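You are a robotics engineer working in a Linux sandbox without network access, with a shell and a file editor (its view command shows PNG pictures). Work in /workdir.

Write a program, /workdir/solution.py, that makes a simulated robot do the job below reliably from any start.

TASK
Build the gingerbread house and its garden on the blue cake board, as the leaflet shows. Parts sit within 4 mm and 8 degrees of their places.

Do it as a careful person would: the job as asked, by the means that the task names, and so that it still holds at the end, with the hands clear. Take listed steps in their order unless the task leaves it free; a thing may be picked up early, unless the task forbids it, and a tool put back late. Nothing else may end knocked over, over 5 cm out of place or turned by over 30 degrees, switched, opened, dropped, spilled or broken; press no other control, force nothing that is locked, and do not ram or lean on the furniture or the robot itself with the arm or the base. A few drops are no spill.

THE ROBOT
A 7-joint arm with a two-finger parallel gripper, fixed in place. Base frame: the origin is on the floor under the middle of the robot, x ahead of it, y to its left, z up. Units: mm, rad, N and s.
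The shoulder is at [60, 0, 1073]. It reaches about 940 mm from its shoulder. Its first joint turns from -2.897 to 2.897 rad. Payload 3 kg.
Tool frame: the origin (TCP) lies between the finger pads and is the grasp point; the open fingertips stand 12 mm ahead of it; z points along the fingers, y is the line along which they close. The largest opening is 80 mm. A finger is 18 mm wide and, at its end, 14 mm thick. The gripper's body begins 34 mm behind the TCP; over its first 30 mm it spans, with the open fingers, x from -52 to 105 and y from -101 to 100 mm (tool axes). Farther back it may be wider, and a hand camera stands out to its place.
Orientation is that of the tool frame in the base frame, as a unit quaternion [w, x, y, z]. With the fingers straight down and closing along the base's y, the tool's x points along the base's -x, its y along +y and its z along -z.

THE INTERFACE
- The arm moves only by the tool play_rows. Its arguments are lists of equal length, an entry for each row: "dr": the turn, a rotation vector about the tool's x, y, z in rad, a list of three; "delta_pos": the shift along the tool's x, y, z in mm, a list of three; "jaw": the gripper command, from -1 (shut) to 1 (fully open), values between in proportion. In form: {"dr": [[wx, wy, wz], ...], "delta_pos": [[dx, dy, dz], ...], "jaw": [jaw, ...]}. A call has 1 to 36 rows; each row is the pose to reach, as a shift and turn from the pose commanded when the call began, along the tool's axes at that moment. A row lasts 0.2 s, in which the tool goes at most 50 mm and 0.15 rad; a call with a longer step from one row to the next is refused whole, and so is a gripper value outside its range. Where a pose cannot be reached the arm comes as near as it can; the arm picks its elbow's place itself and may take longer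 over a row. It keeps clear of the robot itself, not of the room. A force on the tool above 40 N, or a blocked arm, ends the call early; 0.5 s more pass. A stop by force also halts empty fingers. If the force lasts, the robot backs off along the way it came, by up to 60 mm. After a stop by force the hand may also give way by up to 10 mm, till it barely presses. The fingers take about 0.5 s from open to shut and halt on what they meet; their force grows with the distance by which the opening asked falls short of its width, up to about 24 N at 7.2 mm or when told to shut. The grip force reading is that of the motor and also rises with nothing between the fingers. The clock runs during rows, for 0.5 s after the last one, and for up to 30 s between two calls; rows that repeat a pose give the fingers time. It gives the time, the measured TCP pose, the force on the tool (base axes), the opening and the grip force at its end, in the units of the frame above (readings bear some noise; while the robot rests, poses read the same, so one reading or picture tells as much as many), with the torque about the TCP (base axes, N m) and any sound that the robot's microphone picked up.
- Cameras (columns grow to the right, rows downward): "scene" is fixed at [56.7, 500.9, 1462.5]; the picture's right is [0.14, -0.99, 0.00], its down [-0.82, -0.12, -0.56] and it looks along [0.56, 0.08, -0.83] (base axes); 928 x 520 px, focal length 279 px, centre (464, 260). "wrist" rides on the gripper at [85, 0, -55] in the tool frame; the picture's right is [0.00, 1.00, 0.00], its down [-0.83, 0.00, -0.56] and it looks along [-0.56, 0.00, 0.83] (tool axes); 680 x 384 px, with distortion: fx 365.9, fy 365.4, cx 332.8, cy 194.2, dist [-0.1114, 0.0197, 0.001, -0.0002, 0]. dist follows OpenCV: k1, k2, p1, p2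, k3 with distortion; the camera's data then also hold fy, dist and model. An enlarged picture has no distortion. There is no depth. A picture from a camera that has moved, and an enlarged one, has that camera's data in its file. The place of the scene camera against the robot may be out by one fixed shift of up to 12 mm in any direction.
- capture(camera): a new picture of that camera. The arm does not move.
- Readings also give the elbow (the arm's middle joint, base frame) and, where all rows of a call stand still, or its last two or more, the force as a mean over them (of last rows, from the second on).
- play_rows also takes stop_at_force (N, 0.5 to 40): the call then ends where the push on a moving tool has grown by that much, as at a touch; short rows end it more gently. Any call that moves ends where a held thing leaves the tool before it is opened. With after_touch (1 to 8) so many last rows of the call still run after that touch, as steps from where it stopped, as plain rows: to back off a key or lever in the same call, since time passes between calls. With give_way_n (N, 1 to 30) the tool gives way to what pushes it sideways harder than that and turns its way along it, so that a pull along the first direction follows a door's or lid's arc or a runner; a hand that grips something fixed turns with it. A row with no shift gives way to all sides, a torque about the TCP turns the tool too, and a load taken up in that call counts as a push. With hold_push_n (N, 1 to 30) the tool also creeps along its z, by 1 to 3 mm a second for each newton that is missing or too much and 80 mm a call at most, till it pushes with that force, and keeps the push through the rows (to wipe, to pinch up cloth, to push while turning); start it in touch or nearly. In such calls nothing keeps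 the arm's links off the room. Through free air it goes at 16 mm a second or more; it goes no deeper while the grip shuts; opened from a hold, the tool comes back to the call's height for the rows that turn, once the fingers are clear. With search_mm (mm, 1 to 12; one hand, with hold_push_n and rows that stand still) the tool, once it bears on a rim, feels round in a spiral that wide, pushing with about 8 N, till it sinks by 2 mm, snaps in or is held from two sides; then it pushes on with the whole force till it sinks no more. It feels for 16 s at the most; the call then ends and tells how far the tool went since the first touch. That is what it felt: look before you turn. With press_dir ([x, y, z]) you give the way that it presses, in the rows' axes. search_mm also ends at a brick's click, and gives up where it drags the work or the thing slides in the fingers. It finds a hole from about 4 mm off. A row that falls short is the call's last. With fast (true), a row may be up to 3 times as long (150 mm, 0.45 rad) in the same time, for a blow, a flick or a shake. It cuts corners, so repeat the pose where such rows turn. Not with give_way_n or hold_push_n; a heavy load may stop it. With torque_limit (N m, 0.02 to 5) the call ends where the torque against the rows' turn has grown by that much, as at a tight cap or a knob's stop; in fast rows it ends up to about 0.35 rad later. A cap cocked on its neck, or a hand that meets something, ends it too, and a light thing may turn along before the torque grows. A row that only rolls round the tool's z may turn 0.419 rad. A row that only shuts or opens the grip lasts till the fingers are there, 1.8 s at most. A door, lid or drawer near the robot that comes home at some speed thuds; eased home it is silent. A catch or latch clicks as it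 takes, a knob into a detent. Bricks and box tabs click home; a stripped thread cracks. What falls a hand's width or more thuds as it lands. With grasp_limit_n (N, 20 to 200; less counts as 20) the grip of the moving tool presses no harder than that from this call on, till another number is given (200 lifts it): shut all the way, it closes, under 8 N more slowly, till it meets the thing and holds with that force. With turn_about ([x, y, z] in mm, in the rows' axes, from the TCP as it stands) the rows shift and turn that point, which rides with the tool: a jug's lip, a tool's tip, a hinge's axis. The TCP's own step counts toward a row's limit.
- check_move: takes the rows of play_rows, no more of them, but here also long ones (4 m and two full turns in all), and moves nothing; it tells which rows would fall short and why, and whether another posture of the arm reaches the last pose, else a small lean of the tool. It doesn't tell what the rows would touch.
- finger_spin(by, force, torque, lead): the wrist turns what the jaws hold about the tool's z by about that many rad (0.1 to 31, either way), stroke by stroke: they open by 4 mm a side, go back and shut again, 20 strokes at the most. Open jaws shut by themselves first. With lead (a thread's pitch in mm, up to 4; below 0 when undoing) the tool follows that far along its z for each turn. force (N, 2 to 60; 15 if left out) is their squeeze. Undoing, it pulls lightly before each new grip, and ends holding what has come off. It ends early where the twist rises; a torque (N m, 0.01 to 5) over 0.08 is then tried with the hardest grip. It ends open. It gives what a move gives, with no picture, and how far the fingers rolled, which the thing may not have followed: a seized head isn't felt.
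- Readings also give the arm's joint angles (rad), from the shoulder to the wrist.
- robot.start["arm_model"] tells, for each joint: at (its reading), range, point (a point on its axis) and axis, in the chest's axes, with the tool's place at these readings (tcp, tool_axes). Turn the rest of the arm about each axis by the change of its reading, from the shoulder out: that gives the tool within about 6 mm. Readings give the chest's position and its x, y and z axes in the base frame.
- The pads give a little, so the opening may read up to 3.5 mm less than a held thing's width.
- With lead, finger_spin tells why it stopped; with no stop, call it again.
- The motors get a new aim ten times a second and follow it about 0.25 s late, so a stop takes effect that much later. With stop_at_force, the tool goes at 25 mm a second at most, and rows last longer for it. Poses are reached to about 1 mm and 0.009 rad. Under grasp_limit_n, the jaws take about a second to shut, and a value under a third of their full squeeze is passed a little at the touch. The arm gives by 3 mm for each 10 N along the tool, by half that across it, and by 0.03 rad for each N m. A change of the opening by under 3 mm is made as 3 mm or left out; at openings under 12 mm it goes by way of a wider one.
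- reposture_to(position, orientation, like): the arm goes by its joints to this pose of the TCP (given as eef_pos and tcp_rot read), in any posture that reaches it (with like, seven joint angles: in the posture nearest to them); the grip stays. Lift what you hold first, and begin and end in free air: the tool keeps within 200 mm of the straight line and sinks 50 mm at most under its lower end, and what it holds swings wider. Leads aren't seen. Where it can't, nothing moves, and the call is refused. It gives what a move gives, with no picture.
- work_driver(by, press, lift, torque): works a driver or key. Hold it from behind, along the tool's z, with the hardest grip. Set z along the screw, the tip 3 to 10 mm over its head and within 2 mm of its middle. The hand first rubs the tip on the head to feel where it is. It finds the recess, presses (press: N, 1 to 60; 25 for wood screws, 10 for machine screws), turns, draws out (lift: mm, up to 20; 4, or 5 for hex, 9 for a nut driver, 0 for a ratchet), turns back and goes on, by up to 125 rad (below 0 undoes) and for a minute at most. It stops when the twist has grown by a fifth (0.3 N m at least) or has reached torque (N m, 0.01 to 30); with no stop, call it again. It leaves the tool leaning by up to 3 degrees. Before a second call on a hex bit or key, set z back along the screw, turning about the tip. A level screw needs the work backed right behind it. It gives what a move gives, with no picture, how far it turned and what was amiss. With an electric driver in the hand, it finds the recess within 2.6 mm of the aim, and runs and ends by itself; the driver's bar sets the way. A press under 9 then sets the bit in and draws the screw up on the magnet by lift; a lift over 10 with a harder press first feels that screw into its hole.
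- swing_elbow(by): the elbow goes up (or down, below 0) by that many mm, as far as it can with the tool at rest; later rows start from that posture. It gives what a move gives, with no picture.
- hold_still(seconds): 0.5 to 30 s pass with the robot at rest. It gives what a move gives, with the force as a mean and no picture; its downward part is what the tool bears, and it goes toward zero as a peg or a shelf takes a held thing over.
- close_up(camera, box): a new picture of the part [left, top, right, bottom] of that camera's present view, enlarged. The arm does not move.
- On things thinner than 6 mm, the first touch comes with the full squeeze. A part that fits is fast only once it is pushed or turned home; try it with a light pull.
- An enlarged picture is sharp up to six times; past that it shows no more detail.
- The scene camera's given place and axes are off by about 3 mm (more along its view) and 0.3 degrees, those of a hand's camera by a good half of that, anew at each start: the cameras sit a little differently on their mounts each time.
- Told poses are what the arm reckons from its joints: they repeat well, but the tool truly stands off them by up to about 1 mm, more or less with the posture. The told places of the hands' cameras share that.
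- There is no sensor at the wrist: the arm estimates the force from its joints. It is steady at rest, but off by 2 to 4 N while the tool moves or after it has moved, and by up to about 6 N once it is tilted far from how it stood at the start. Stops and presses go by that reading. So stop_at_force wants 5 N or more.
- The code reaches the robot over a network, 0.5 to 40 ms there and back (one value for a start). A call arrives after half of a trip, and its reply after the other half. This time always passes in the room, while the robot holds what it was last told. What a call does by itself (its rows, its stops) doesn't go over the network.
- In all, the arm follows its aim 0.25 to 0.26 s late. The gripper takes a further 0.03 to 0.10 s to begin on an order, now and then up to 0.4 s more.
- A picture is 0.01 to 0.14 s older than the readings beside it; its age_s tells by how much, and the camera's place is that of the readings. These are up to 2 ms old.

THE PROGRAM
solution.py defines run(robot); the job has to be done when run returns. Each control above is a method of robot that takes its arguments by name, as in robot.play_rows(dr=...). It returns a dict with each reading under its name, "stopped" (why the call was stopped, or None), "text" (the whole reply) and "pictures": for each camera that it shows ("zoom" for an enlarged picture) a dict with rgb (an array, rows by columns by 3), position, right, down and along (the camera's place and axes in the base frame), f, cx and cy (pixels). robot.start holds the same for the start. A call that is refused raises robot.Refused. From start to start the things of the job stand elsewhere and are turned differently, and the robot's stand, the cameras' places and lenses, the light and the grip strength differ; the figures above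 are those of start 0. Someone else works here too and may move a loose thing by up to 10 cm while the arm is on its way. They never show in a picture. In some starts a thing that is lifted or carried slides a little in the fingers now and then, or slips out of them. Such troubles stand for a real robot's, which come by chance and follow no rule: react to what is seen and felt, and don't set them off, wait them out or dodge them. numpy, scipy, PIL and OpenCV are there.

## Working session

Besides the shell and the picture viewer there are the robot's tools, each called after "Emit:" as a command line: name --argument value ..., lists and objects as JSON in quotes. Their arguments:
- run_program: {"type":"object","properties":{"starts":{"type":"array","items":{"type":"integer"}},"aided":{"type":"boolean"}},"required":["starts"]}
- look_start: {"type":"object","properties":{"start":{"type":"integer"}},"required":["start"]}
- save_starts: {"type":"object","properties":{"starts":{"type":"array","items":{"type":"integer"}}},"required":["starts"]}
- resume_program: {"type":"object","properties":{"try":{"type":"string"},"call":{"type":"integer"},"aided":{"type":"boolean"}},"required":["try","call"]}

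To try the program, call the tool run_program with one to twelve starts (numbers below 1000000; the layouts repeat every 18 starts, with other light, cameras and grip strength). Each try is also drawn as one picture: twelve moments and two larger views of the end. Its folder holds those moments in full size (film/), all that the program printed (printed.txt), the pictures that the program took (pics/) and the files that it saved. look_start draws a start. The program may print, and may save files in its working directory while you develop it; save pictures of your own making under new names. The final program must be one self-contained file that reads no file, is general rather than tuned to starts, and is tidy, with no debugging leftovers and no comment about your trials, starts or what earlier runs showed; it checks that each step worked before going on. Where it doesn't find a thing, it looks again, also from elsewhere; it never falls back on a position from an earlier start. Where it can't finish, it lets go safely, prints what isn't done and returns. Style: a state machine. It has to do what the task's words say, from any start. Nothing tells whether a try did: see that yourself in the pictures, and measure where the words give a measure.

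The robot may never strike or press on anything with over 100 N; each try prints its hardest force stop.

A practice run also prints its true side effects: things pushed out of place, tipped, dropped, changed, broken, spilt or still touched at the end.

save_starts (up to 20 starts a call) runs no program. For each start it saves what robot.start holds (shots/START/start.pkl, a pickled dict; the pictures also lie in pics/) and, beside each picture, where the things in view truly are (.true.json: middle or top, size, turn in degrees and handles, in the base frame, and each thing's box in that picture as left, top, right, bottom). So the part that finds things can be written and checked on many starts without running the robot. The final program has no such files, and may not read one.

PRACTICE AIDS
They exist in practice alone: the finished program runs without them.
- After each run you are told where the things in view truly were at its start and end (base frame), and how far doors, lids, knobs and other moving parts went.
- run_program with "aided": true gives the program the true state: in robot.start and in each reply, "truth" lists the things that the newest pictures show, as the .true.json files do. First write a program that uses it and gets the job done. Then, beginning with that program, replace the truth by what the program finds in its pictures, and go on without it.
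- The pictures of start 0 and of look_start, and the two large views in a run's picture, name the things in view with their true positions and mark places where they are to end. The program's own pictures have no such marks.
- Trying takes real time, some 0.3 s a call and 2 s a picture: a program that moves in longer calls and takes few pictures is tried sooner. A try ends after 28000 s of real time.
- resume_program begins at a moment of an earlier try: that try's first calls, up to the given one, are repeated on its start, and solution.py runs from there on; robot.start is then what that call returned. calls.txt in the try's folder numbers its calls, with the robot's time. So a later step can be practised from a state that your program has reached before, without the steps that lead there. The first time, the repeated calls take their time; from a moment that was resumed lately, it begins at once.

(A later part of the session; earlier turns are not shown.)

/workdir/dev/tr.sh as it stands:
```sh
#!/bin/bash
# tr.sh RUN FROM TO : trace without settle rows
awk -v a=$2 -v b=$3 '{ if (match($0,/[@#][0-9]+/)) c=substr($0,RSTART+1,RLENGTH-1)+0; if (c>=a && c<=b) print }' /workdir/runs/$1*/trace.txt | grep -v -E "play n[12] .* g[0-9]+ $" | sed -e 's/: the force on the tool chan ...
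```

```bash
cd /workdir; dev/tr.sh 047_start239 708 724 | cut -c1-250; cat runs/047_start239/calls.txt | sed -n 715,725p | cut -c1-400; ls runs/047_start239; cat dev/wrap.py | head -120
```

```text
   #708 play n10 d[0,0,27.8] f[-0.5,3.0,1.1] w74.4 g0 
   #709 play n3 d[0,0,0] f[-0.4,3.0,1.0] w62.4 g0 
   #710 play n3 d[0,0,0] f[-0.6,3.0,1.0] w60.0 g2 
LIFT @710 t1136 real2532 
   #711 play n6 d[0,0,-16.0] f[0.2,0.8,-2.9] w60.0 g2 
   #712 play n5 d[-0.2,0,-25.0] f[-0.5,1.3,-2.0] w60.0 g2 
CARRY @712 t1140 real2540 
   #714 play n19 d[-71.3,-323.9,2.4] f[0.4,2.1,1.1] w60.0 g2 
  held fence [715,716] as 0.80 best 0.91 MOVED [0.6 0.6 -1.2|0 -0.2 -0.2]  err[-1.2,0.1,2.6] -0 t0
  fit board [715] 0.88 [0.2 -0.3 1.0|0 0 -0.1] err[-0.2,-0.4,1.7] -1 t0
INSERT @716 t1144 real2556 
   #717 play n6 d[0,0,22.7] f[0.1,1.7,0.8] w60.0 g2 
  held fence [718,719] as 0.87 best 0.89   err[-0.9,0.4,2.6] -0 t0
  fit board [718] 0.86 [0.1 -0.1 1.1|0 0 0] err[-0.2,-0.5,1.7] -1 t0
   #720 play n9 d[0,0,12.1] f[-0.9,1.1,1.1] w59.4 g0 crash
LOST @720 t1152 real2583 
   #721 play n3 d[0,0,0] f[-0.7,1.2,1.1] w74.4 g0 
   #722 play n10 d[0,-0.1,-50.0] f[0.5,2.2,-0.4] w74.4 g0 
SEEK @722 t1156 real2598 
   #724 play n11 d[78.8,8.2,-161.2] f[0.6,2.2,-0.6] w74.4 g0 
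715 1144.0 s close_up
716 1144.0 s close_up
717 1148.1 s play_rows
718 1148.1 s close_up
719 1148.1 s close_up
720 1152.4 s play_rows
721 1153.7 s play_rows
722 1156.3 s play_rows
723 1156.3 s check_move
724 1159.1 s play_rows
725 1160.2 s swing_elbow
calls.txt
film
film.png
log.pkl
pics
printed.txt
solution.py
trace.txt

# ======================= development wrapper =======================
import pickle as _pk, time as _time, traceback as _tb, base64 as _b64
_LOG, _CUR = [], {'call': 0, 'state': '', 'truth': None, 'job': None, 'time': 0}
def _r(T): t = twist(T); return '[%.1f %.1f %.1f|%.1f %.1f %.1f]' % (*t[:3], *np.degrees(t[3:]))
def _name(b):
    t = _CUR['job'].table
    return getattr(b, 'name', None) or {id(t.board): 'board', id(t.rack): 'rack', id(t.tray): 'tray', id(t.leaflet): 'leaflet'}.get(id(b), '?')
def _say(*a):
    _LOG.append(('say', ' '.join(str(x) for x in a)))
class _Proxy:
    def __init__(self, robot): self.r, self.start, self.Refused = robot, robot.start, robot.Refused
    def __getattr__(self, name):
        def call(**k):
            _CUR['call'] += 1; t = _time.time()
            try: rep = getattr(self.r, name)(**k)
            except self.r.Refused as e:
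                _say('   REFUSED', name, str(e)[:200]); raise
            if rep.get('truth'): _CUR['truth'] = rep['truth']
            _CUR['time'] = rep.get('time_s', _CUR['time'])
            _LOG.append(('call', _CUR['call'], name, k, {a: b for a, b in rep.items() if a != 'pictures'}, _time.time() - t))
            if name == 'check_move':
                if 'would fall short' in rep: _say('   short', str(rep['would fall short'])[:160])
            elif name != 'close_up':
                _say('   #%d %s n%d d%s f%s w%.1f g%.0f %s' % (_CUR['call'], name[:4], len(k.get('jaw', [])), np.round(k.get('delta_pos', [[0]])[-1], 1).tolist(), rep['force'], rep['width'], rep['grasp_force'], (rep['stopped'] or '')[:90] + str(rep.get('heard', '') or '')))
            return rep
        return call
def _snap(job):
    B = job.table.bodies; idx = {id(b): i for i, b in enumerate(B)}; idx[id(job.arm.hand)] = -1
    return [(b.local.copy(), idx[id(b.carrier)] if b.carrier else None, b.T.copy()) for b in B]
_look, _fit, _locate = Arm.look, fit, Table.locate
def _look2(self, camera='wrist', box=None):
    v = _look(self, camera, box); v.id = _CUR['call']
    _LOG.append(('view', v.id, v.T.copy(), v.focal, v.middle, self.T.copy(), self.width, self.gains, _CUR['state'], _snap(_CUR['job']), _CUR['truth']))
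    return v
Arm.look = _look2
def _truth_err(b):
    c = b.centre; best = min(_CUR['truth'] or [], key=lambda t: np.linalg.norm(c - t['centre']), default=None)
    if best is None or np.linalg.norm(c - best['centre']) > 12: return ''
    return ' err%s %.0f t%s' % (np.round(c - best['centre'], 1).tolist(), np.degrees(wrapped(2 * (heading(b.T[:3, 0]) - rad(best['yaw']))) / 2), best['tilt'])
def fit(body, views, others, spread, reach, riders=(), frame=None):
    before = body.T; s = _fit(body, views, others, spread, reach, riders, frame)
    if not _CUR.get('quiet'):
        F = before if frame is None else frame
        _say('  fit %s %s %.2f %s%s' % (_name(body), [v.id for v in views], s, _r(inverse(F) @ body.T @ inverse(before) @ F), _truth_err(body)))
        _LOG.append(('fit', _name(body), _CUR['job'].table.bodies.index(body), [v.id for v in views], s, before, np.array(spread), reach, frame, _snap(_CUR['job'])))
    _CUR['best'] = max(_CUR.get('best', 0), s); _CUR.setdefault('all', []).append(s)
    return s
def _locate2(self, body, *a, **k):
    _CUR['quiet'], _CUR['best'] = True, 0; ok = _locate(self, body, *a, **k); _CUR['quiet'] = False
    _say('  locate', _name(body), [v.id for v in a[0]], ok, '%.2f' % _CUR['best'], _r(body.T), _truth_err(body)); return ok
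Table.locate = _locate2
_refit_held = Table.refit_held
def _rh(self, part, squash, views, pads, caught):
    before = part.T; _CUR['quiet'], _CUR['best'], _CUR['all'] = True, 0, []; r = _refit_held(self, part, squash, views, pads, caught); _CUR['quiet'] = False
    _say('  held', part.name, [v.id for v in views], 'as %.2f best %.2f' % (_CUR['all'][0], _CUR['best']), 'MOVED ' + _r(inverse(pads) @ part.T @ inverse(before) @ pads) if gap(before, part.T)[0] > 0.01 else '', _truth_err(part)); return r
Table.refit_held = _rh
def _id2(self, _identify, part, views, *a):
    _CUR['quiet'], _CUR['best'], _CUR['all'] = True, 0, []; ok = _identify(self, part, views, *a); _CUR['quiet'] = False
    seat = _CUR['job'].plan.seated if _CUR['job'].plan else NOWHERE
    _say('  ident', part.name, [v.id for v in views], ok, np.round(_CUR['all'][:3] + [_CUR['best']], 2).tolist(), _r(inverse(seat) @ part.T) if gap(seat, part.T)[0] < 20 else 'at' + _r(part.T), _truth_err(part))
    _LOG.append(('fit', part.name, self.bodies.index(part), [v.id for v in views], _CUR['best'], part.T, None, 0, None, _snap(_CUR['job']))); return ok
Table.identify = lambda self, *a, f=Table.identify: _id2(self, f, *a)
Table.confirm = lambda self, *a, f=Table.confirm: _id2(self, f, *a)
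def _state(job):
    P = job.table.parts; S = [s for st in job.steps for s in st]; plan = job.plan
    d = dict(snap=_snap(job), seats=[(P.index(s.part) if s.part else None, s.tries) for s in S], corr=job.arm.correction, cloth=job.table.cloth.astype(np.int16) if len(_LOG) and _CUR['state'] in ('choose', 'seek') else None, gains=job.arm.gains, opening=job.arm.opening, plan=None)
    if plan: d['plan'] = {**vars(plan), 'part': P.index(plan.part), 'seat': S.index(plan.seat) if plan.seat in S else 0, 'grip': vars(plan.grip)}
    return _pk.loads(_pk.dumps(d))
def _restore(job, d):
    B, P, S = job.table.bodies, job.table.parts, [s for st in job.steps for s in st]
    for b, (local, c, _) in zip(B, d['snap']): b.carrier, b.local = (None if c is None else job.arm.hand if c < 0 else B[c]), local
    for s, (p, n) in zip(S, d['seats']): s.part, s.tries = (None if p is None else P[p]), n
    job.arm.correction, job.arm.gains, job.arm.opening = d['corr'], d['gains'], d['opening']
    job.table.cloth = d['cloth'].astype(float) if d.get('cloth') is not None else job.table.cloth; job.part = P[d['plan']['part']] if d['plan'] else None
    job.gates = list(S[d['plan']['seat']].gates) if d['plan'] else []
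    if d['plan']: p = d['plan']; p.pop('drop', 0); job.plan = Plan(**{**p, 'part': P[p['part']], 'seat': S[p['seat']], 'grip': Grip(**p['grip'])})
def run(robot):
    job = _CUR['job'] = Job(_Proxy(robot)); state = job.find_board; t0 = _time.time(); _CUR['truth'] = robot.start.get('truth')
    if _RESUME:
        name, _CUR['call'], d = _pk.loads(_b64.b64decode(_RESUME)); _restore(job, d); state = getattr(job, name)
    try:
        while state:
            n = _CUR['state'] = state.__name__; p = job.plan
            extra = ''
            if n == 'approach': extra = '%s grip %s%s open %.0f/%.0f try %d' % (p.part.name, _r(p.grip.pose @ inverse(pointing(0))), ' LEAN%.0f' % np.degrees(twist(p.grip.tipped)[3]) if p.grip.span > p.grip.width else '', p.pick_opening, p.place_opening, p.seat.tries)
            if n in ('release', 'check'): extra = p.part.name + ' off ' + _r(inverse(p.seated) @ p.part.T)
            _say('%s @%d t%.0f real%.0f %s' % (n.upper(), _CUR['call'], _CUR['time'], _time.time() - t0, extra))
            _LOG.append(('state', n, _CUR['call'], _state(job)))
            if n == 'choose' and sum(bool(s.part) for st in job.steps for s in st) >= _STOP: break
            state = state()
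    except Exception:
        print(_tb.format_exc()[-900:]); _say(_tb.format_exc())
    finally:
        _LOG.append(('state', 'end', _CUR['call'], _state(job)))
        _pk.dump(_LOG, open('log.pkl', 'wb')); open('trace.txt', 'w').write('\n'.join(e[1] for e in _LOG if e[0] == 'say') + '\n')
        print('real %.0f s, sim %.0f s, calls %d' % (_time.time() - t0, _CUR['time'], _CUR['call']))
```

```bash
cd /workdir; cat src/e_plan.py
```

```text
# ------------------------------------------------------------------------------ the plan

HOVER = 70.0            # over a grip, for the look before and after
FROM_ABOVE = -0.55      # the upward part of the fingers' direction is less than this
FROM_ASIDE = -0.3       # and less than this where a part that has fallen is stood up
ON_FACE, ON_SIDE = (np.pi / 2, 0, 0), (0, rad(102), 0)      # the turns by which a part falls over


@dataclass(eq=False)
class Grip:
    pose: np.ndarray    # of the tool in the part's frame
    width: float
    cost: float
    squash: float       # to what share of its width the pads press the part
    span: float         # what the open jaws have to take in
    tipped: np.ndarray  # how the closing jaws tip the part, where the hand leans to reach it


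@dataclass
class Kind:
    shape: Shape
    symmetry: int       # in how many turns about its z it looks the same
    grips: list
    lines: list         # on which the jaws can take it when it has fallen over: middle, direction and width
    squeeze: float      # by how much the jaws are asked to shut under its width
    face: tuple = (0, 1, 0)     # the side from which it is seen best
    rock: float = 0.003         # how far it may rock from pad to pad
    doubt: float = 0.06         # how much better a fit has to be to show that it has slid
    drop: float = 0.0           # how far over its seat it is let go
    falls: tuple = (ON_FACE,)   # the ways in which it can lie
    stout: bool = False         # let go aslant, it drops onto its foot
    capped: bool = False        # the pads may meet a cap that is wider than the rest, and crush it
    squat: bool = False         # caught aslant on its socket's rim, it looks nearly as if it were seated

    @property
    def brittle(self):
        return self.squeeze == PINCH


def grips(width, yaws, spots, tilts, cost=0.0, squash=1.0):
    """Grips with the middle of the pads at spots of a part, tilted by so many degrees."""
    return [Grip(pose(spot) @ pointing(yaw, rad(tilt)) @ inverse(PADS), width, cost + (tilt / 35) ** 2, squash,
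                 width, np.eye(4)) for yaw, spot, tilt in itertools.product(yaws, spots, tilts)]


def leaning(upright, degrees, pivot):
    """Grips by the faces that reach farther: the hand leans, and the part tips about a height as the jaws shut."""
    return [replace(grip, cost=grip.cost + 2.5 + degrees / 8,
                    span=grip.width + 2 * rad(degrees) * (grip.pose[2, 3] - pivot + 12),
                    tipped=pose(Z * pivot, X * side * rad(degrees)) @ pose(Z * -pivot))
            for grip in upright for side in (-1, 1)]


BY_FACES, BY_EDGES, ALL_ROUND = (0, np.pi), (-np.pi / 2, np.pi / 2), np.arange(16) * np.pi / 8
SLIGHT, STEEP = (0, -12, 12, -24, 24), (0, -12, 12, -22, 22, -30, 30, -37, 37, -45, 45)


def across(width, *heights):
    return [((0, 0, height), X, width) for height in heights]


def through(width, *spots):
    return [((x, 0, z), Y, width) for x, z in spots]


def end_to_end(width, *places):
    return [((x, 0, width / 2), Z, width) for x in places]


def grips_round(T, middle, direction, width):
    """Grips from above on a line through a part in the pose T, with the pads reaching more or less far past it."""
    middle, y = apply(T, middle), T[:3, :3] @ direction
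    down = unit(y[2] * y - Z)
    frame = inverse(T) @ pose(middle, np.c_[np.cross(y, down), y, down])
    return [Grip(frame @ pose(Z * (reach - 9 * (np.cos(tilt) + abs(np.sin(tilt)))), Y * tilt) @ turned(Z, yaw)
                 @ inverse(PADS), width, 4 + 5 / reach, 1.0, width, np.eye(4))
            for tilt, yaw, reach in itertools.product(rad(np.arange(-48, 49, 12)), BY_FACES, (9, 6, 3.5, 2, 1))
            if abs(y[2]) < 0.8 and middle[2] - reach > TABLE_TOP]


def gable():
    by_peak = grips(7, BY_FACES, [(0, 0, 84)], SLIGHT, squash=0.9)
    by_eave = grips(7, BY_FACES, [(-45, 0, 56), (45, 0, 56)], STEEP, 6, 0.9)
    return Kind(gable_shape(), 2, by_peak + leaning(by_peak, 7, 4.5) + leaning(by_peak, 12, 4.5) + by_eave,
                through(7, (0, 84), (-45, 50), (45, 50), (-40, 14), (40, 14)), 4.2)


def wall():
    lines = across(74, 47, 29, 11) + end_to_end(58, -22, 0, 22) + through(7, (0, 45), (-25, 40), (25, 40))
    return Kind(wall_shape(), 2, grips(7, BY_FACES, [(0, 0, 42)], SLIGHT, squash=0.9), lines, 4.2)


def door():
    holds = grips(29.5, BY_EDGES, [(0, 0, 28)], STEEP) + grips(29.5, BY_EDGES, [(0, -4, 33), (0, 4, 33)], STEEP, 1)
    return Kind(door_shape(), 2, holds, across(29.5, 28, 18, 8) + end_to_end(46.8, 0) + through(7, (0, 32)), 3.3)


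def roof():
    def by_knob(height, tilts):
        return grips(28, BY_FACES, [(8.3, 0, height)], tilts, squash=0.945)

    holds = (by_knob(18, (0,)) + by_knob(20.5, STEEP[1:]) + leaning(by_knob(24, STEEP), 6, 20)
             + leaning(by_knob(26.5, STEEP), 10, 20) + grips(27, BY_EDGES, [(8.3, 0, 20.5)], STEEP, 3.5, 0.93))
    return Kind(roof_shape(), 1, holds, [], 2.7, face=(0, 0, 1))


def chimney():
    holds = (grips(26, BY_FACES, [(0, 0, 30.5)], (0,)) + grips(26, BY_FACES, [(0, 0, 32)], STEEP[1:])
             + grips(28.2, BY_EDGES, [(0, 0, 34)], SLIGHT, 2))
    lines = across(28.2, 34) + across(41.6, 8) + through(26, (0, 31))
    return Kind(chimney_shape(), 2, holds, lines, 1.7, falls=(ON_FACE, ON_SIDE), stout=True, capped=True)


def tree(shape):
    """Trees are too thin to be pinched by their faces, so they hang by the tips of a tier."""
    lines = across(33.5, 49) + across(43.4, 29) + across(52, 6)
    return Kind(shape, 2, grips(33.5, BY_EDGES, [(0, 0, 51)], STEEP), lines, 2.5, rock=0.03)


def gumdrop(material):
    holds = grips(19.5, ALL_ROUND, [(0, 0, 18)], STEEP, squash=0.94)
    return Kind(gumdrop_shape(material), 16, holds, across(19.5, 9, 13) + end_to_end(21, 0), 4.2,
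                face=(0, 0, 0), drop=2, stout=True, squat=True)


def fence():
    holds = grips(60, BY_EDGES, [(0, 0, 23), (0, 0, 27)], SLIGHT) + grips(60, BY_EDGES, [(0, 0, 31)], SLIGHT, 4)
    return Kind(fence_shape(), 2, holds, across(60, 25, 15, 6), PINCH, drop=1)


def stick():
    holds = grips(12, ALL_ROUND, [(0, 0, 35)], SLIGHT) + grips(12, ALL_ROUND, [(0, 0, 43)], SLIGHT, 1.5)
    return Kind(stick_shape(), 16, holds, across(12, 46, 28, 10), 3.2, face=(0, 0, 0), doubt=0.15)


KINDS = {
    'gable': gable(),
    'wall': wall(),
    'door': door(),
    'roof': roof(),
    'chimney': chimney(),
    'dark tree': tree(dark_tree_shape()),
    'pale tree': tree(pale_tree_shape()),
    'orange gumdrop': gumdrop(ORANGE),
    'purple gumdrop': gumdrop(PURPLE),
    'yellow gumdrop': gumdrop(YELLOW),
    'fence': fence(),
    'candy stick': stick(),
}


class Part(Body):
    def __init__(self, name, T=NOWHERE, carrier=None):
        self.name, self.kind = name, KINDS[name]
        self.picks = []         # the poses in which the tool has gone for it
        self.searches = 0       # since it was last in the hand
        super().__init__(self.kind.shape, T, carrier)

    @property
    def fallen(self):
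        return bool(self.T[2, 2] < 0.8)

    @property
    def rise(self):
        """The way in which it comes free: a part that only leans may still be in its slot."""
        return Z if self.fallen else self.T[:3, 2]

    @property
    def grips(self):
        """Those that come from above."""
        askew = bool(self.T[2, 2] < 0.99)
        spare = [grip for line in self.kind.lines * askew for grip in grips_round(self.T, *line)]
        return [grip for grip in self.kind.grips + spare if (self.T @ grip.tipped @ grip.pose)[2, 2] < FROM_ABOVE]


@dataclass
class Gate:
    """A stretch of the way into a seat on which a part may catch, as heights over the seat."""
    top: float
    passed: float
    swivel: float = 0.0     # the part goes through it turned by this much, to be narrower


@dataclass(eq=False)
class Seat:
    """A part's place on a base, and the way from which it comes in, in its own frame."""
    name: str
    base: Body
    pose: np.ndarray
    gates: list
    rim: bool = True        # whether the last gate is a socket with a level rim
    way: tuple = (0, 0, 1)
    mate: 'Seat' = None     # the seat of the part that it slots into
    cost: float = 0.0
    part: Part = None
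    tries: int = 0

    @property
    def T(self):
        if self.mate:
            return self.base.T @ pose((*self.mate.part.local[:2, 3], 0), self.pose[:3, :3])
        return self.base.T @ self.pose

    def has(self, part):
        """Whether the part sits here: well within what is allowed, or just within if it cannot be bettered."""
        distance, angle = (3.8, rad(7.5)) if part.searches or self.tries > 4 else (3.2, rad(5.5))
        kind, local = part.kind, inverse(self.T) @ part.T
        spin = 0 if kind.symmetry > 2 else wrapped(heading(local[:3, 0]) * kind.symmetry) / kind.symmetry
        off = part.centre - apply(self.T, kind.shape.centre)
        return (part.name == self.name and np.linalg.norm(off) < distance and not (kind.squat and off[2] > 0.9)
                and np.hypot(np.arccos(min(local[2, 2], 1)), spin) < angle)


def leaflet_steps(board):
    def seat(name, place, *gates, yaw=0.0, z=0.0, **more):
        return Seat(name, board, pose((*place, z), Z * yaw), list(gates), **more)

    across, sides = np.pi / 2, (-1, 1)
    pitch = np.arctan2(RIDGE[1] - EAVE[1], EAVE[0])
    on_slope = pose((EAVE[0], 0, EAVE[1]), Y * pitch) @ pose((-42.7, 0, 0))
    dark_trees = [seat('dark tree', place, Gate(10.5, 4.5), yaw=across) for place in TREES]
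    return [
        [seat('gable', (0, HOUSE_Y + side * 42.1), Gate(12.5, 3.5)) for side in sides],
        [seat('wall', (side * 51.75, HOUSE_Y), Gate(82, 52, rad(30)), Gate(12.5, 4.5), yaw=across) for side in sides],
        [seat('door', (0, DOOR_Y), Gate(9.5, 4.5))],
        [Seat('roof', board, pose(Y * HOUSE_Y, Z * yaw) @ on_slope, [Gate(10, 2.5)], rim=False, way=(-0.15, 0, 1))
         for yaw in (0, np.pi)],
        [seat('chimney', (0, HOUSE_Y), Gate(10, 2.5), z=99.3, rim=False)],
        dark_trees,
        [seat('pale tree', place, Gate(70, 65), Gate(35, 30), Gate(10.5, 4.5), rim=False, mate=mate)
         for place, mate in zip(TREES, dark_trees)],
        [seat(colour + ' gumdrop', place, Gate(7, 2.5), rim=False)
         for colour, place in zip(('orange', 'purple', 'yellow'), GUMDROPS)],
        [seat('fence', place, Gate(9.5, 3.5)) for place in FENCES],
        [seat('candy stick', place, Gate(15.5, 6)) for place in STICKS],
    ]


@dataclass
class Plan:
    part: Part
    grip: Grip
    seat: Seat = None
    turn: float = 0.0   # of the part on its seat, one of those in which it looks the same
    pick_opening: float = 0.0
    place_opening: float = 0.0

    @property
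    def depth(self):
        """How far the fingertips reach down past the part's top."""
        return ((apply(self.part.T, self.part.shape.corners) - self.pick()[:3, 3]) @ self.part.rise).max() + 15

    @property
    def way(self):
        return self.seat.T[:3, :3] @ self.seat.way

    @property
    def seated(self):
        return self.seat.T @ turned(Z, self.turn)

    def pick(self, height=0.0):
        return shifted(self.part.T @ self.grip.tipped @ self.grip.pose, self.part.rise * height)

    def over(self, height=0.0):
        """The part's pose at a height over the place where it is let go."""
        return shifted(self.seated, self.way * (self.part.kind.drop + height))

    def place(self, height=0.0):
        return self.over(height) @ self.grip.pose

    def hidden(self, height, bodies):
        """How much of the part the others hide from the camera at a height over its seat."""
        others = [body for body in bodies if body is not self.part]
        return hidden_share(Body(self.part.shape, self.over(height)), self.place(height), others)


def room_for_hand(T, way, width, obstacles):
    """The cost of bringing the open hand to a pose along a way, and the opening that suits best."""
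    best = np.inf, 0
    for play, cost in ((7, 0), (4.5, 0.4), (3, 1.2)):
        opening = min(width + 2 * play, 80)
        shape, least = hand_shape(round(opening)), 8
        for height in (0, HOVER, 12, 30, 50):
            if least > 1:
                least = clearance(Body(shape, shifted(T, way * height)), obstacles, least)
        if least > 1:
            best = min(best, (cost + ((8 - least) / 3.5) ** 2, opening))
        if least == 8:
            break
    return best


def hidden_share(body, T, obstacles):
    """How much of a body the obstacles hide from the camera when the tool is at T."""
    origin = (T @ CAMERA)[:3, 3]
    sight = apply(body.T, body.shape.wires[::4]) - origin
    return np.mean(cast(obstacles, origin, unit(sight))[0] < np.linalg.norm(sight, axis=1))


def viewpoints(part, start, bodies, views):
    """Poses of the tool from which the camera sees a part's face unlike in the views, the best first."""
    others, face = [body for body in bodies if body is not part], part.T[:3, :3] @ part.kind.face

    def cost(T):
        sight = (T @ CAMERA)[:3, 2]
        edge_on = max(0.8 - abs(sight @ face), 0)
        alike = max([0] + [sight @ view.T[:3, 2] - 0.7 for view in views])
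        return strain(T) + 5 * hidden_share(part, T, others) + 10 * edge_on + 40 * alike + 0.4 * gap(start, T)[1]

    poses = [looking_at(part.centre, yaw, CAMERA_PITCH, distance) for yaw in ALL_ROUND for distance in (230, 300)]
    return sorted((T for T in poses if strain(T) < np.inf), key=cost)[:10]


def best_first(items, *stages):
    """What comes of the items through all stages, the cheapest first; a stage yields extra costs and new items."""
    order = itertools.count()
    queue = [(0.0, next(order), 0, item) for item in items]
    while queue:
        cost, _, done, item = heapq.heappop(queue)
        if done == len(stages):
            yield item
            continue
        for extra, successor in stages[done](item):
            if extra < np.inf:
                heapq.heappush(queue, (cost + extra, next(order), done + 1, successor))


def plans(parts, seats, bodies, held=None, useful=lambda seat: True):
    """The ways to bring one of the parts to a useful seat, the best first; held is the grip, if it has one."""
    rooms = {}

    def awkwardness(T):
        return strain(T) - 2 * np.log(-T[2, 2])

    def room(part, T, way, width):
        key = part, width, (np.round(T, 2) + 0).tobytes()
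        if key not in rooms:
            rooms[key] = room_for_hand(T, way, width, [body for body in bodies if body is not part])
        return rooms[key]

    def with_grips(part):
        for plan in (Plan(part, grip) for grip in part.grips):
            tried = sum(bool(np.less(gap(T, plan.pick()), (8, 0.25)).all()) for T in part.picks)
            yield plan.grip.cost + 1.5 * tried + awkwardness(plan.pick()), plan

    def with_room_to_pick(plan):
        cost, opening = room(plan.part, plan.pick(), plan.part.rise, plan.grip.span)
        yield cost, replace(plan, pick_opening=opening)

    def with_seats(plan):
        part = plan.part
        for seat, turn in itertools.product(seats, np.linspace(0, 2 * np.pi, part.kind.symmetry, endpoint=False)):
            plan = replace(plan, seat=seat, turn=turn)
            if seat.name == part.name and (T := plan.place())[2, 2] < (FROM_ASIDE if part.fallen else FROM_ABOVE):
                yield seat.cost + 3 * seat.tries + awkwardness(T), plan

    def with_room_to_place(plan):
        if useful(plan.seat):
            cost, opening = room(plan.part, plan.place(), plan.way, plan.grip.width)
            if cost < np.inf:
                yield cost + 6 * plan.hidden(plan.seat.gates[-1].top + 3, bodies), replace(plan, place_opening=opening)

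    if held:
        return best_first([Plan(part, held, pick_opening=held.width) for part in parts], with_seats, with_room_to_place)
    return best_first(parts, with_grips, with_room_to_pick, with_seats, with_room_to_place)


def route(hand, load, goal, obstacles):
    """Waypoints to the goal: up, across and down, no higher than it takes; None if there is no room."""
    start, obstacles = hand.T, [body for body in obstacles if body is not load]
    riders = [(hand.shape, np.eye(4))] + ([(load.shape, load.local)] if load else [])

    def room(T, limit):
        return min(clearance(Body(shape, T @ local), obstacles, limit) for shape, local in riders)

    if room(goal, 1) < 1:
        return None
    lowest = min(start[2, 3], goal[2, 3])
    ends = min(room(start, 10), room(goal, 10)) - 1.5
    for pull, rise in sorted(itertools.product((0, 70, 140), range(0, 301, 30)), key=sum):
        first, last = raised(start, lowest + rise, pull), raised(goal, lowest + rise, pull)
        legs = (first, last, 20 if rise else max(ends + 1, 0)), (start, first, ends), (last, goal, ends)
        if all(room(T, least + 1) > least and posture(T)[0] < FULL_STRETCH
               for A, B, least in legs for T in sweep(A, B, 18, 0.15)):
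            return [first, last, goal]
    return None
```

```bash
cd /workdir; ls dev | tr '\n' ' '; echo; cat dev/gf.py; python3 dev/gf.py 047 | tail -30; ls runs | sed 's/_start.*//' | uniq -c | tr '\n' ' '
```

```text
audit.py bundle.py c3.py cases.py cases2.py dr.py dry.py ds.py err.py err2.py ev.sh ex1.py ex10.py ex11.py ex12.py ex13.py ex14.py ex15.py ex16.py ex2.py ex3.py ex4.py ex5.py ex6.py ex7.py ex8.py ex9.py exlib.py fen.py fin.py g1.py g3.py g4.py g5.py gf.py grips.py gum.py gum2.py gum3.py gum4.py gv.py hand.py held.py hs.py hs2.py hs3.py hs4.py hyp.py idt.py jw.py lib.py mk.py models.py multi.py pc.py prof.py q.py rank.py rect.py relerr.py rep.py shapefit.py show.py showtag.py sq.py stk.py stk2.py sub.py sum.sh t1.py t10.py t11.py t2.py t20.py t3.py t4.py t5.py t6.py t7.py t8.py t9.py tonesdef.py top.py top2.py tr.sh tri.py wrap.py 
"""grip readings per kind"""
import glob,re,sys,collections,numpy as np
D=collections.defaultdict(list)
for d in sorted(sum([glob.glob(f'/workdir/runs/{r}_start*') for r in sys.argv[1:]],[])):
    L=open(d+'/trace.txt').read().splitlines(); name=None
    for i,l in enumerate(L):
        m=re.match(r'APPROACH @\d+ t\d+ real\d+ (.*?) grip (\[.*?\])(.*)',l)
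        if m: name,grip=m[1],m[2]+m[3][:8]
        if l.startswith('LIFT'):
            a,b=[re.search(r' w([\d.]+) g(\d+)',x) for x in L[i-2:i]]
            if a and b: D[name.replace('orange ','').replace('purple ','').replace('yellow ','').replace('dark ','').replace('pale ','')].append((float(a[1]),float(b[1]),int(b[2]),grip,d[-12:]))
        if 'crash' in l: print(d[-12:],name,grip,l)
for k,v in D.items():
    g=np.array([x[2] for x in v]); w=np.array([x[1] for x in v])
    print(k,len(v),'force pct 0,5,50,95,100',np.percentile(g,[0,5,50,95,100]),'width',np.percentile(w,[0,5,50,95,100]))
047_start239 fence [0.0 0.0 30.0|0.0 0.0 90.0] open 74    #720 play n9 d[0.0, 0.0, 12.1] f[-0.9, 1.1, 1.1] w59.4 g0 crash
gable 24 force pct 0,5,50,95,100 [10.  10.3 16.5 25.4 26. ] width [5.2   5.415 5.85  6.5   6.7  ]
wall 22 force pct 0,5,50,95,100 [10.   11.1  16.   25.85 29.  ] width [5.    5.2   5.95  6.795 6.8  ]
door 11 force pct 0,5,50,95,100 [10.  10.5 14.  17.5 18. ] width [29.   29.05 29.2  29.4  29.4 ]
roof 23 force pct 0,5,50,95,100 [ 9.  9. 14. 16. 16.] width [27.3  27.4  27.8  28.56 28.6 ]
chimney 11 force pct 0,5,50,95,100 [4.  4.  6.  8.5 9. ] width [25.9  25.9  26.   29.05 30.  ]
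tree 44 force pct 0,5,50,95,100 [ 4.    6.15 10.   14.   14.  ] width [32.8 32.9 33.2 33.3 33.5]
gumdrop 33 force pct 0,5,50,95,100 [ 7.   7.  10.  13.4 15. ] width [16.9 16.9 17.4 17.7 17.7]
fence 24 force pct 0,5,50,95,100 [1.   1.15 2.   3.   3.  ] width [59.8 59.8 60.  60.1 60.1]
candy stick 20 force pct 0,5,50,95,100 [ 9.    9.95 13.5  16.15 19.  ] width [11.5   11.595 11.85  12.    12.   ]
      1 002       1 003       1 004       1 005       1 006       1 007       1 008       9 009       9 010       1 011       1 012       1 013       1 014       3 015       1 016       3 017       1 018       1 019       4 020       5 021       4 022       4 023       6 024       8 025       3 026       5 027       8 028       3 029       6 030       8 031       6 032       6 033       4 034       1 035      12 036       6 037      12 038       6 039      12 040       1 041      12 042      12 043      12 044       1 045       1 046      12 047 
```

```bash
cd /workdir; dev/tr.sh 047_start245 55 205 | grep -v short | cut -c1-220 | head -170
```

```text
   #55 play n17 d[2.9,-41.6,-0.9] f[-1.3,-0.1,1.9] w20.7 g0 
  fit board [51,52,56,57] 0.79 [-0.2 0.8 -0.3|-0.2 0 -0.1] err[1.0,-0.1,0.4] 0 t0
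  ident gable [51,52,56,57] True [0.91,0.91,0.91,0.91] [0.4 0.5 0.2|0 0 0.2]  err[0.6,0,0.4] 0 t0
CHOOSE @57 t123 real382 
APPROACH @58 t123 real387 gable grip [1.2 0 86.7|37.4 0 176.1] open 21/21 try 1
   #59 play n3 d[0,0,0] f[-1.3,-0.1,2.0] w20.7 g0 
   #61 play n22 d[-62.8,-358.3,34.7] f[-0.1,-1.0,1.4] w20.7 g0 
  fit rack [62,63] 0.78 [0.6 0.2 0.4|0 0 0]
  fit gable [62,63] 0.99 [-0.7 0.1 0|0 0 0] err[1.4,-0.9,1.0] -0 t0
GRASP @63 t133 real397 
  fit gable [65] 0.98 [-0.2 0 0|0 0 0] err[1.3,-0.8,1.0] -0 t0
   #66 play n14 d[16.8,0,37.7] f[-0.6,-0.1,2.6] w20.7 g0 
   #68 play n3 d[0,0,0] f[-0.2,0.3,1.5] w9.4 g0 
   #69 play n3 d[0,0,0] f[-0.2,0.4,1.6] w6.1 g13 
LIFT @69 t142 real414 
   #70 play n6 d[-6.5,0,-14.6] f[-1.0,1.3,-0.2] w6.1 g13 
   #71 play n5 d[-10.2,0,-22.8] f[-1.0,-0.7,-0.3] w5.5 g11 
CARRY @71 t145 real423 
   #73 play n17 d[301.6,62.3,-134.1] f[-0.8,0.7,0.1] w5.5 g11 
  held gable [74] as 0.28 best 0.28  
  fit board [74] 0.73 [1.2 -0.1 0.1|0 0 0] err[1.9,-1.0,0.7] 0 t0
INSERT @74 t149 real434 
   #75 play n6 d[8.5,0,19.2] f[-0.6,-0.1,0.5] w5.7 g12 stopped in row 6
  held gable [77] as 0.29 best 0.32  
  fit board [77] 0.74 [-0.6 -1.1 -0.2|0 0 -0.2] err[0.7,-1.4,0.5] 0 t0
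   #79 play n12 d[7.3,0,16.4] f[0,0.5,1.2] w5.8 g13 stopped in row 7
  held gable [80] as 0.19 best 0.21  
  fit board [80] 0.72 [0.1 0.3 -0.2|0 0 0] err[1.0,-1.2,0.5] 0 t0
BACK_OFF @80 t156 real455 
   #81 play n4 d[-6.4,0,-14.4] f[-0.9,-0.7,-1.5] w5.5 g11 
   #83 play n14 d[8.1,0,18.3] f[-1.1,-0.4,1.1] w5.5 g12 stopped in row 6
   #85 play n5 d[-8.1,0,-18.2] f[-0.7,-0.6,-2.4] w5.5 g11 
  held gable [86] as 0.74 best 0.94 MOVED [1.6 -0.3 4.3|0.1 -0.4 -0.4]  err[-0.6,-0.8,-3.7] 0 t2
  fit board [86] 0.83 [0.3 0.4 0|0 0 0.3] err[1.5,-1.1,0.7] 0 t0
INSERT @86 t164 real472 
   #87 play n5 d[7.0,0,15.8] f[-0.2,-0.4,1.4] w1.9 g0 stopped in row 5: the held thing left the tool; the commanded pose is now the measured
  held gable [89] as 08 best 09  
  fit board [89] 0.32 [0 0.1 -0.1|0 0 0] err[1.7,-1.1,0.6] 0 t0
   #91 play n12 d[6.9,-0.1,16.0] f[-0.3,-1.1,0.8] w1.9 g0 
LOST @91 t171 real486 
   #92 play n3 d[0,0,0] f[-0.2,-1.1,0.8] w21.0 g0 
   #93 play n10 d[-20.0,0.2,-45.8] f[-1.6,-0.7,-0.6] w21.0 g0 
SEEK @93 t175 real491 
   #95 play n28 d[-40.7,78.7,-64.6] f[0.3,0.7,-0.1] w21.0 g0 
   #98 play n18 d[-43.1,-70.8,-4.2] f[-2.3,1.6,0.4] w21.0 g0 
   #101 play n16 d[-66.1,33.7,-6.5] f[-0.6,-0.6,0.9] w21.0 g0 
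   #102 play n15 d[4.3,66.5,0.3] f[-0.4,-2.2,2.4] w21.0 g0 
  fit board [96,99,103] 0.53 [-0.9 -0.6 -0.4|0 0 -0.1] err[0.5,-1.0,0.2] 0 t0
  ident gable [96,99,103] True [03,06,0.1,0.91] [-0.1 3.8 10.7|-0.1 93.6 -153.8]  err[0.9,-0.3,0.4] 0 t63
EXAMINE @103 t192 real545 
   #105 play n9 d[-0.6,-54.3,51.9] f[0.3,1.3,1.1] w21.0 g0 
   #109 play n26 d[-85.6,-67.8,4.4] f[-0.6,0.2,1.0] w21.0 g0 
  ident gable [107,111] True [0.9,0.9,0.9,0.91] [-0.2 4.0 10.6|-0.1 -93.8 153.6]  err[0.8,-0.1,0.2] 0 t63
CHOOSE @111 t226 real609 
SEEK @111 t226 real611 
   #113 play n13 d[-35.9,15.6,-60.0] f[1.1,0.8,1.9] w21.0 g0 
   #116 play n20 d[-21.2,-35.9,-5.7] f[-0.5,0.3,1.4] w21.0 g0 
   #119 play n17 d[-31.1,16.4,-8.4] f[0.9,-1.5,1.4] w21.0 g0 
   #120 play n17 d[0,35.7,0.2] f[0.2,-0.6,1.5] w21.0 g0 
  fit board [114,117,121] 0.68 [0 0.2 -0.5|0 0 0] err[0.5,-0.8,0.1] 0 t0
  ident gable [114,117,121] True [0.9,0.9,0.9,0.9] [-0.2 3.9 10.9|0.2 -93.7 153.7]  err[1.0,-0.1,0.4] 0 t63
EXAMINE @121 t260 real682 
   #123 play n11 d[10.6,-13.9,66.9] f[-0.2,0.1,2.3] w21.0 g0 
   #127 play n26 d[-85.6,-67.8,4.5] f[-0.9,-0.2,2.0] w21.0 g0 
  ident gable [125,129] True [0.91,0.91,0.91,0.91] [-0.3 3.8 10.4|-0.4 93.7 -153.7]  err[0.9,-0.1,-0.1] 0 t63
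CHOOSE @129 t291 real741 
SEEK @129 t291 real744 
   #131 play n27 d[-108.9,109.5,-30.2] f[1.2,-0.3,0.7] w21.0 g0 
   #134 play n18 d[-62.8,-103.0,4.4] f[0.2,-0.1,0.8] w21.0 g0 
   #137 play n30 d[-183.4,93.6,12.4] f[0.7,-1.3,1.0] w21.0 g0 
  fit board [132,135,138] 0.68 [-0.1 0 -0.2|0 0 0] err[0.5,-0.7,0.5] 0 t0
  ident gable [132,135,138] True [0.87,0.87,0.87,0.88] [-0.2 3.8 10.3|-0.1 93.4 -153.8]  err[0.9,0,0.3] 0 t63
EXAMINE @138 t326 real815 
   #140 play n8 d[-44.5,-13.8,38.8] f[-1.5,0.4,2.2] w21.0 g0 
   #144 play n26 d[-85.7,-67.8,4.3] f[0,0.1,1.2] w21.0 g0 
  ident gable [142,146] True [0.93,0.93,0.93,0.93] [0 3.8 10.2|0.4 93.6 -153.7]  err[0.8,0,0.1] 0 t63
CHOOSE @146 t356 real869 
SEEK @146 t356 real871 
   #148 play n10 d[-13.1,9.1,-57.0] f[0.7,-0.8,0.1] w21.0 g0 
   #151 play n19 d[-32.0,-53.5,-6.1] f[-0.6,-0.2,2.8] w21.0 g0 
   #154 play n17 d[-49.3,25.5,-9.0] f[0.9,-1.3,1.5] w21.0 g0 
   #155 play n16 d[2.9,50.8,0.6] f[1.1,-0.5,2.3] w21.0 g0 
  fit board [149,152,156] 0.67 [0 0 -0.3|0 0 0] err[0.5,-0.8,0.3] 0 t0
  ident gable [149,152,156] True [0.88,0.88,0.88,0.89] [0 3.8 10.6|0.1 93.6 -153.7]  err[0.9,-0.1,0.4] 0 t63
EXAMINE @156 t386 real935 
   #158 play n10 d[-2.3,-13.8,57.9] f[0.7,0.7,2.1] w21.0 g0 
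   #162 play n26 d[-85.7,-67.7,4.5] f[-0.3,-0.5,0.4] w21.0 g0 
  ident gable [160,164] True [0.91,0.91,0.91,0.92] [-0.1 3.9 10.5|-0.2 93.8 -153.6]  err[1.0,-0.1,0.1] 0 t63
CHOOSE @164 t414 real999 
SEEK @164 t414 real1001 
   #166 play n21 d[-55.0,96.3,-41.6] f[1.4,-0.3,1.5] w21.0 g0 
   #169 play n17 d[-53.3,-87.2,-0.8] f[-1.2,0.3,1.0] w21.0 g0 
   #172 play n29 d[-155.2,79.4,-2.5] f[0,-1.0,1.7] w21.0 g0 
  fit board [167,170,173] 0.70 [0 0 -0.2|0 0 0] err[0.5,-0.8,0.5] 0 t0
  ident gable [167,170,173] True [0.9,0.9,0.9,0.9] [-0.1 3.8 10.4|0.1 93.5 -153.8]  err[0.9,0,0.4] 0 t63
EXAMINE @173 t443 real1073 
   #175 play n8 d[-29.8,-13.9,43.8] f[-1.2,1.2,1.2] w21.0 g0 
   #179 play n26 d[-85.6,-68.0,4.4] f[-0.5,0.3,2.3] w21.0 g0 
  ident gable [177,181] True [0.91,0.91,0.91,0.92] [-0.2 3.8 10.5|-0.2 -93.7 153.7]  err[0.6,0,0.4] 0 t63
CHOOSE @181 t468 real1125 
SEEK @181 t468 real1127 
   #183 play n14 d[-9.3,48.1,-51.3] f[0.4,-0.5,1.4] w21.0 g0 
   #186 play n18 d[-43.0,-70.5,-3.9] f[-1.2,-0.1,2.0] w21.0 g0 
   #189 play n16 d[-66.0,34.1,-6.4] f[0.5,-1.0,1.7] w21.0 g0 
   #190 play n15 d[4.0,66.5,0.3] f[0.7,-1.0,1.2] w21.0 g0 
  fit board [184,187,191] 0.67 [0.1 0.1 -0.4|0 0 0] err[0.6,-0.8,0.2] 0 t0
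  ident gable [184,187,191] True [0.87,0.87,0.88,0.88] [-0.1 3.9 10.6|0.2 93.7 -153.7]  err[1.0,0,0.2] 0 t63
EXAMINE @191 t500 real1198 
   #193 play n9 d[-16.3,-13.5,50.7] f[-0.2,-1.2,1.4] w21.0 g0 
   #197 play n26 d[-85.5,-67.9,4.3] f[-0.3,-0.6,1.6] w21.0 g0 
  ident gable [195,199] True [0.9,0.9,0.91,0.91] [-0.1 3.8 10.7|-0.2 -93.8 153.6]  err[0.9,0,0.3] 0 t63
CHOOSE @199 t529 real1253 
FINISH @199 t529 real1255 
   #201 play n11 d[80.8,128.5,-79.7] f[0,-0.2,1.1] w21.0 g0 
```

```bash
cd /workdir; ./py rep.py 047_start245 3 0.8 74 77 80 86 89 96 r74 r86 r107 2>&1 | tail; cat src/f_table.py
```

```text
# ------------------------------------------------------------------------------ the table

LOOSE_PARTS = ('roof', 'roof', 'chimney', 'orange gumdrop', 'purple gumdrop', 'yellow gumdrop')
RESTING_LEVELS = (TABLE_TOP + 2, RACK_TOP + 2, RACK_TOP + 12)
LOOSE_LEVELS = (TABLE_TOP + 1, TRAY_FLOOR + 1)      # from close by, every level looks a little high
SEEN = 0.42     # the support from which a fit is believed

# How far a body's pose may be off, as twists in its own frame.
FLAT = (8, 8, 0, 0, 0, 0.08)
SNUG = (1, 1, 0.2, 0.008, 0.003, 0.02)
SHIFTED = (4, 4, 2, 0.003, 0.003, 0.1)
FREE = (4, 4, 4, 0.1, 0.1, 0.1)
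ANYHOW = [(FREE, 9, 0)]


def fits_for(part):
    """The ways to fit a part from a guess: spread, reach, and the credit for keeping to the guess."""
    return [(FREE, 7, 0.04)] if part.kind.squat else [(SNUG, 3, 0.07), (SHIFTED, 7, 0.04), *ANYHOW]


def levelled(T, height):
    return pose((*T[:2, 3], height), Z * heading(T[:3, 0]))


class Table:
    """What stands on the table and where, as far as the pictures have shown it."""

    def __init__(self):
        self.board, self.leaflet = Body(board_shape()), Body(leaflet_shape())
        self.rack, self.tray = Body(rack_shape()), Body(tray_shape())
        self.levels = {self.board: BOARD_TOP, self.leaflet: TABLE_TOP, self.rack: RACK_TOP, self.tray: TABLE_TOP}
        self.parts = [Part(name, self.rack.T @ pose((x, y, 0)), self.rack)
                      for name, (_, _, places) in RACK_SLOTS.items() for x, y in places]
        self.parts += map(Part, LOOSE_PARTS)
        self.bodies = [TABLE, *self.levels, *self.parts]
        self.cloth = np.zeros((0, 3))

    def riders(self, body):
        return [part for part in self.parts if part.carrier is body]

    def others(self, body):
        return [other for other in self.bodies if other is not body]

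    def under(self, point):
        """The board or the rack, if the point is over one of them."""
        bases = [self.board, self.rack]
        return [*bases, None][cast(bases, point + Z * 50, -Z[None])[1][0]]

    def way_out(self, part):
        """The first shifts that lift a part, if need be out from under an overhang; None if it is pinned down."""
        others = [other for other in self.parts if other is not part]
        least, loose = min(clearance(part, others, 0), -0.5) - 1.5, part.rise * 16

        def free(*shifts):
            stops = np.cumsum([0 * Z, *shifts], 0)
            return all(clearance(Body(part.shape, shifted(part.T, at)), others, 0) > least
                       for start, end in zip(stops, stops[1:]) for at in np.linspace(start, end, 8))

        if not free(loose, Z * 70):
            for distance, up, yaw in itertools.product((15, 30, 45), (loose, loose / 3), ALL_ROUND[::2]):
                aside = apply(turned(Z, yaw), X * distance)
                if free(up, aside, Z * 80) and free(up, 1.4 * aside):
                    return [up, 1.4 * aside, Z * 41 - up]
        return [loose, Z * 25] if free(loose) else None

    def map_cloth(self, views):
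        """Notes the points at which the views show nothing but the bare table cloth."""
        grid = np.mgrid[-760:760:8, -760:760:8, :1].transpose(3, 1, 2, 0)[0] + [*SHOULDER[:2], TABLE_TOP]
        bare = np.zeros(grid.shape[:2], np.uint8)
        for view in views:
            pixels, _ = view.project(grid)
            bare |= view.holds(pixels, 3) & (likeness(tones(view.sample(pixels)), CLOTH) > 0.5)
        self.cloth = grid[cv2.erode(bare, np.ones((3, 3))) > 0]

    def vacant(self, part, seats):
        """The seats that nothing else is near."""
        others = [body for body in self.bodies if body not in (part, TABLE, self.tray)]
        return [seat for seat in seats
                if clearance(Body(part.shape, seat.T), [body for body in others if body is not seat.base], 13) > 12]

    def beds(self, part, share):
        """Free places on the tray or the cloth for a part that stands (share 0), lies (1), or is let go in between."""
        turns = [pose(turn=np.multiply(share, fall)) for fall in part.kind.falls[:None if share else 1]]
        yaws = [yaw for yaw in ALL_ROUND[::2] if share or yaw < 2 * np.pi / part.kind.symmetry]
        rests = [turned(Z, yaw) @ lying(part.shape, pose(-apply(turn, part.shape.centre) * [1, 1, 0]) @ turn, 0)
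                 for turn in turns for yaw in yaws]
        outlines = np.array([apply(rest, part.shape.wires[::3]) for rest in rests]) * [1, 1, 0]
        floor = apply(self.tray.T, np.mgrid[-92:93:8, -136:137:8, 4:5].reshape(3, -1).T)
        flat = KDTree(np.vstack([self.cloth, floor]))
        things = [apply(body.T, body.shape.corners) for body in (self.leaflet, *self.parts) if body is not part]
        room = KDTree(np.vstack(things)).query(flat.data)[0]
        merits = np.minimum(room, 110) - np.abs(np.linalg.norm((flat.data - SHOULDER)[:, :2], axis=1) - 540) / 3
        spots, beds = [], []
        for spot in flat.data[np.argsort(-merits)[:2500:2]]:
            if len(spots) < 14 and all(np.linalg.norm(spot - other) > 40 for other in spots):
                fitting = flat.query(outlines + spot)[0].max(1) < 6
                if fitting.mean() >= 0.5:
                    spots.append(spot)
                    beds += [shifted(rest, spot) for rest in itertools.compress(rests, fitting)]
        return self.vacant(part, [Seat(part.name, TABLE, inverse(TABLE.T) @ T, [Gate(10, 2)], rim=False, way=T[2, :3],
                                       cost=2 + (gap(T, self.board.T)[0] / 330) ** 4) for T in beds])

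    def slots(self, part):
        """The free slots of the rack that a part fits into."""
        length, width, _ = RACK_SLOTS.get(part.name, (np.inf, np.inf, None))
        return self.vacant(part, [Seat(part.name, self.rack, pose((x, y, 0)), [Gate(11, 4.5)])
                                  for half_x, half_y, places in RACK_SLOTS.values()
                                  if half_x >= length and half_y >= width for x, y in places])

    def parking(self, part):
        """Free places where a part can stand for a while."""
        return self.slots(part) + self.beds(part, 0.2 * (part.fallen and part.kind.stout))

    def locate(self, body, views, middle, within):
        """Searches the views for an upright body within a distance of a point; tells whether it is there."""
        if not views:
            return False
        group = [body, *self.riders(body)]
        known = [other for other in self.bodies if other not in group]
        yaws = np.linspace(-np.pi, np.pi, 100)
        if body is self.leaflet:
            yaws = bearing(middle) - np.pi / 2 + yaws / 4.5
        rests = [pose(Z * self.levels.get(body, TABLE_TOP + 2), Z * yaw) for yaw in yaws]
        spread = FLAT if body in self.levels else (5, 5, 2, 0, 0, 0.1)
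        found = [(0, body.T)]
        for merit, body.T in Clues(group, views, known, middle, within).search(rests):
            support = fit(body, views, known, spread, np.clip(body.shape.radius / 7, 6, 20), group[1:])
            if support > SEEN:
                found.append((support * merit, body.T))
        body.T = max(found, key=lambda pair: pair[0])[1]
        return len(found) > 1

    def trials(self, part, views, guesses, fits):
        """Fits a part from each guess in each way, and tells the credit and the pose that come of it.

        An upright pose gets the benefit of the doubt; one that runs into other things or floats does not."""
        others = self.others(part)
        for guess, (spread, reach, credit) in itertools.product(guesses, fits):
            part.T = guess
            credit += fit(part, views, others, spread, reach) - 0.06 * part.fallen
            room, cores = clearance(part, others, 10), apply(part.T, part.shape.centres)
            buried = any(other.shape.distance(apply(inverse(other.T), cores), 0) < -1 for other in others)
            yield credit - 0.1 * max(-room - 2.5, 0) - 0.02 * max(room - 3, 0) - buried, part.T

    def adopt(self, part, credit, T):
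        """Puts a part in a pose if that is credible, and tells whether it is."""
        if part.kind.symmetry > 2:
            T = T @ turned(Z, heading(T[2]) - np.pi / 2)    # a round part's x is kept level
        part.put(*((T, self.under(apply(T, part.shape.centre))) if credit > SEEN else (NOWHERE, None)))
        return credit > SEEN

    def confirm(self, part, views, guess):
        """Puts a part where the views show it close to a guess; tells whether they do."""
        return self.adopt(part, *max(self.trials(part, views, [guess], fits_for(part)), key=lambda pair: pair[0]))

    def identify(self, part, views, guesses, middle, within):
        """Finds how a part stands or lies, near a guess or within a distance of a point; tells whether it is there."""
        if not views:
            return False
        clues = Clues([part], views, self.others(part), middle, within)

        def sightings(turns, tumbling, wanted):
            rests = [turned(Z, CHANCE.uniform(0, 2 * np.pi)) @ lying(part.shape, pose(turn=turn), level)
                     for turn in turns for level in RESTING_LEVELS]
            return [T for _, T in clues.search(rests, tumbling, wanted)]

        def best(found):
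            credits, gains = np.array([credit for credit, _ in found]), clues.scores(np.array([T for _, T in found]))[0]
            return found[np.argmax(credits + (credits > SEEN) + 0.3 * np.maximum(gains, 0) / max(gains.max(), 0.02))]

        upright, on_face = [0 * X] * 60, [ON_FACE] * 60
        askew = (sightings(upright, True, 2) + sightings(on_face, True, 2)
                 + sightings(Rotation.random(170, CHANCE).as_rotvec(), True, 4))
        found = [(0, NOWHERE), *self.trials(part, views, guesses + sightings(upright, False, 2), fits_for(part)),
                 *self.trials(part, views, askew, ANYHOW)]
        core = pose(np.average(part.shape.centres, 0, part.shape.radii ** 3))
        flips = [best(found)[1] @ core @ pose(turn=np.pi * axis) @ inverse(core) for axis in (0 * X, X, Y, Z)]
        return self.adopt(part, *best([*found, *self.trials(part, views, flips, ANYHOW)]))

    def follow(self, body, views, reach=4):
        """Refits the board, the rack or the tray; tells whether it is where it was taken to be."""
        before = body.T = levelled(body.T, self.levels[body])
        spread = (reach / 2, reach / 2, 0.5, 0.001, 0.001, reach / 300)
        if fit(body, views, self.bodies, spread, reach, self.riders(body)) < SEEN:
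            body.T = before
            return False
        return True

    def refit(self, part, views, spread, reach):
        """Refits a part; tells whether it is where it was taken to be."""
        before = part.T
        if fit(part, views, self.bodies, spread, reach) < SEEN:
            part.T = before
            return False
        return True

    def refit_loose(self, part, views):
        """Refits a loose part, which stands level unless it rests on a rim."""
        if not self.refit(part, views, (3, 3, 2, 0.06, 0.06, 0.08), 6):
            return False
        free = part.T
        part.T = levelled(free, min(LOOSE_LEVELS, key=lambda level: abs(level - free[2, 3])))
        distance, angle = gap(part.T, free)
        # The pictures tell little of a squat part's lean and height.
        lean, height = (0.16, 0.05) if part.kind.squat else (0.07, 0.5)
        if distance > 3 or angle > lean or not self.refit(part, views, (1, 1, height, 0.003, 0.003, 0.04), 3):
            part.T = free
        return True

    def refit_held(self, part, squash, views, pads, caught):
        """Refits the part in the fingers if it has clearly slid or swung between the pads.

        Once it has caught on something, a small gain is believed too, if the fit is clean."""
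        shape = part.shape.squashed(inverse(part.T) @ pads, squash)

        def attempt(slide, spread):
            body = Body(shape, shifted(part.T, -Z * slide))
            return fit(body, views, self.others(part), spread, 4, frame=pads), body.T

        as_held, _ = attempt(0, (0.05, 0.1, 0.05, 0.0005, 0.0005, 0.0005))
        swung = (0.5, 0.25, 1.5, part.kind.rock, 0.03, 0.004)
        support, T = max((attempt(slide, swung) for slide in (0, -4, 4, 8, 12, 16)),
                         key=lambda found: found[0] - 0.004 * gap(part.T, found[1])[0])
        if support > 0.6 and support - as_held > (min(0.06, 0.6 * (1 - support)) if caught else part.kind.doubt):
            part.T = T
```

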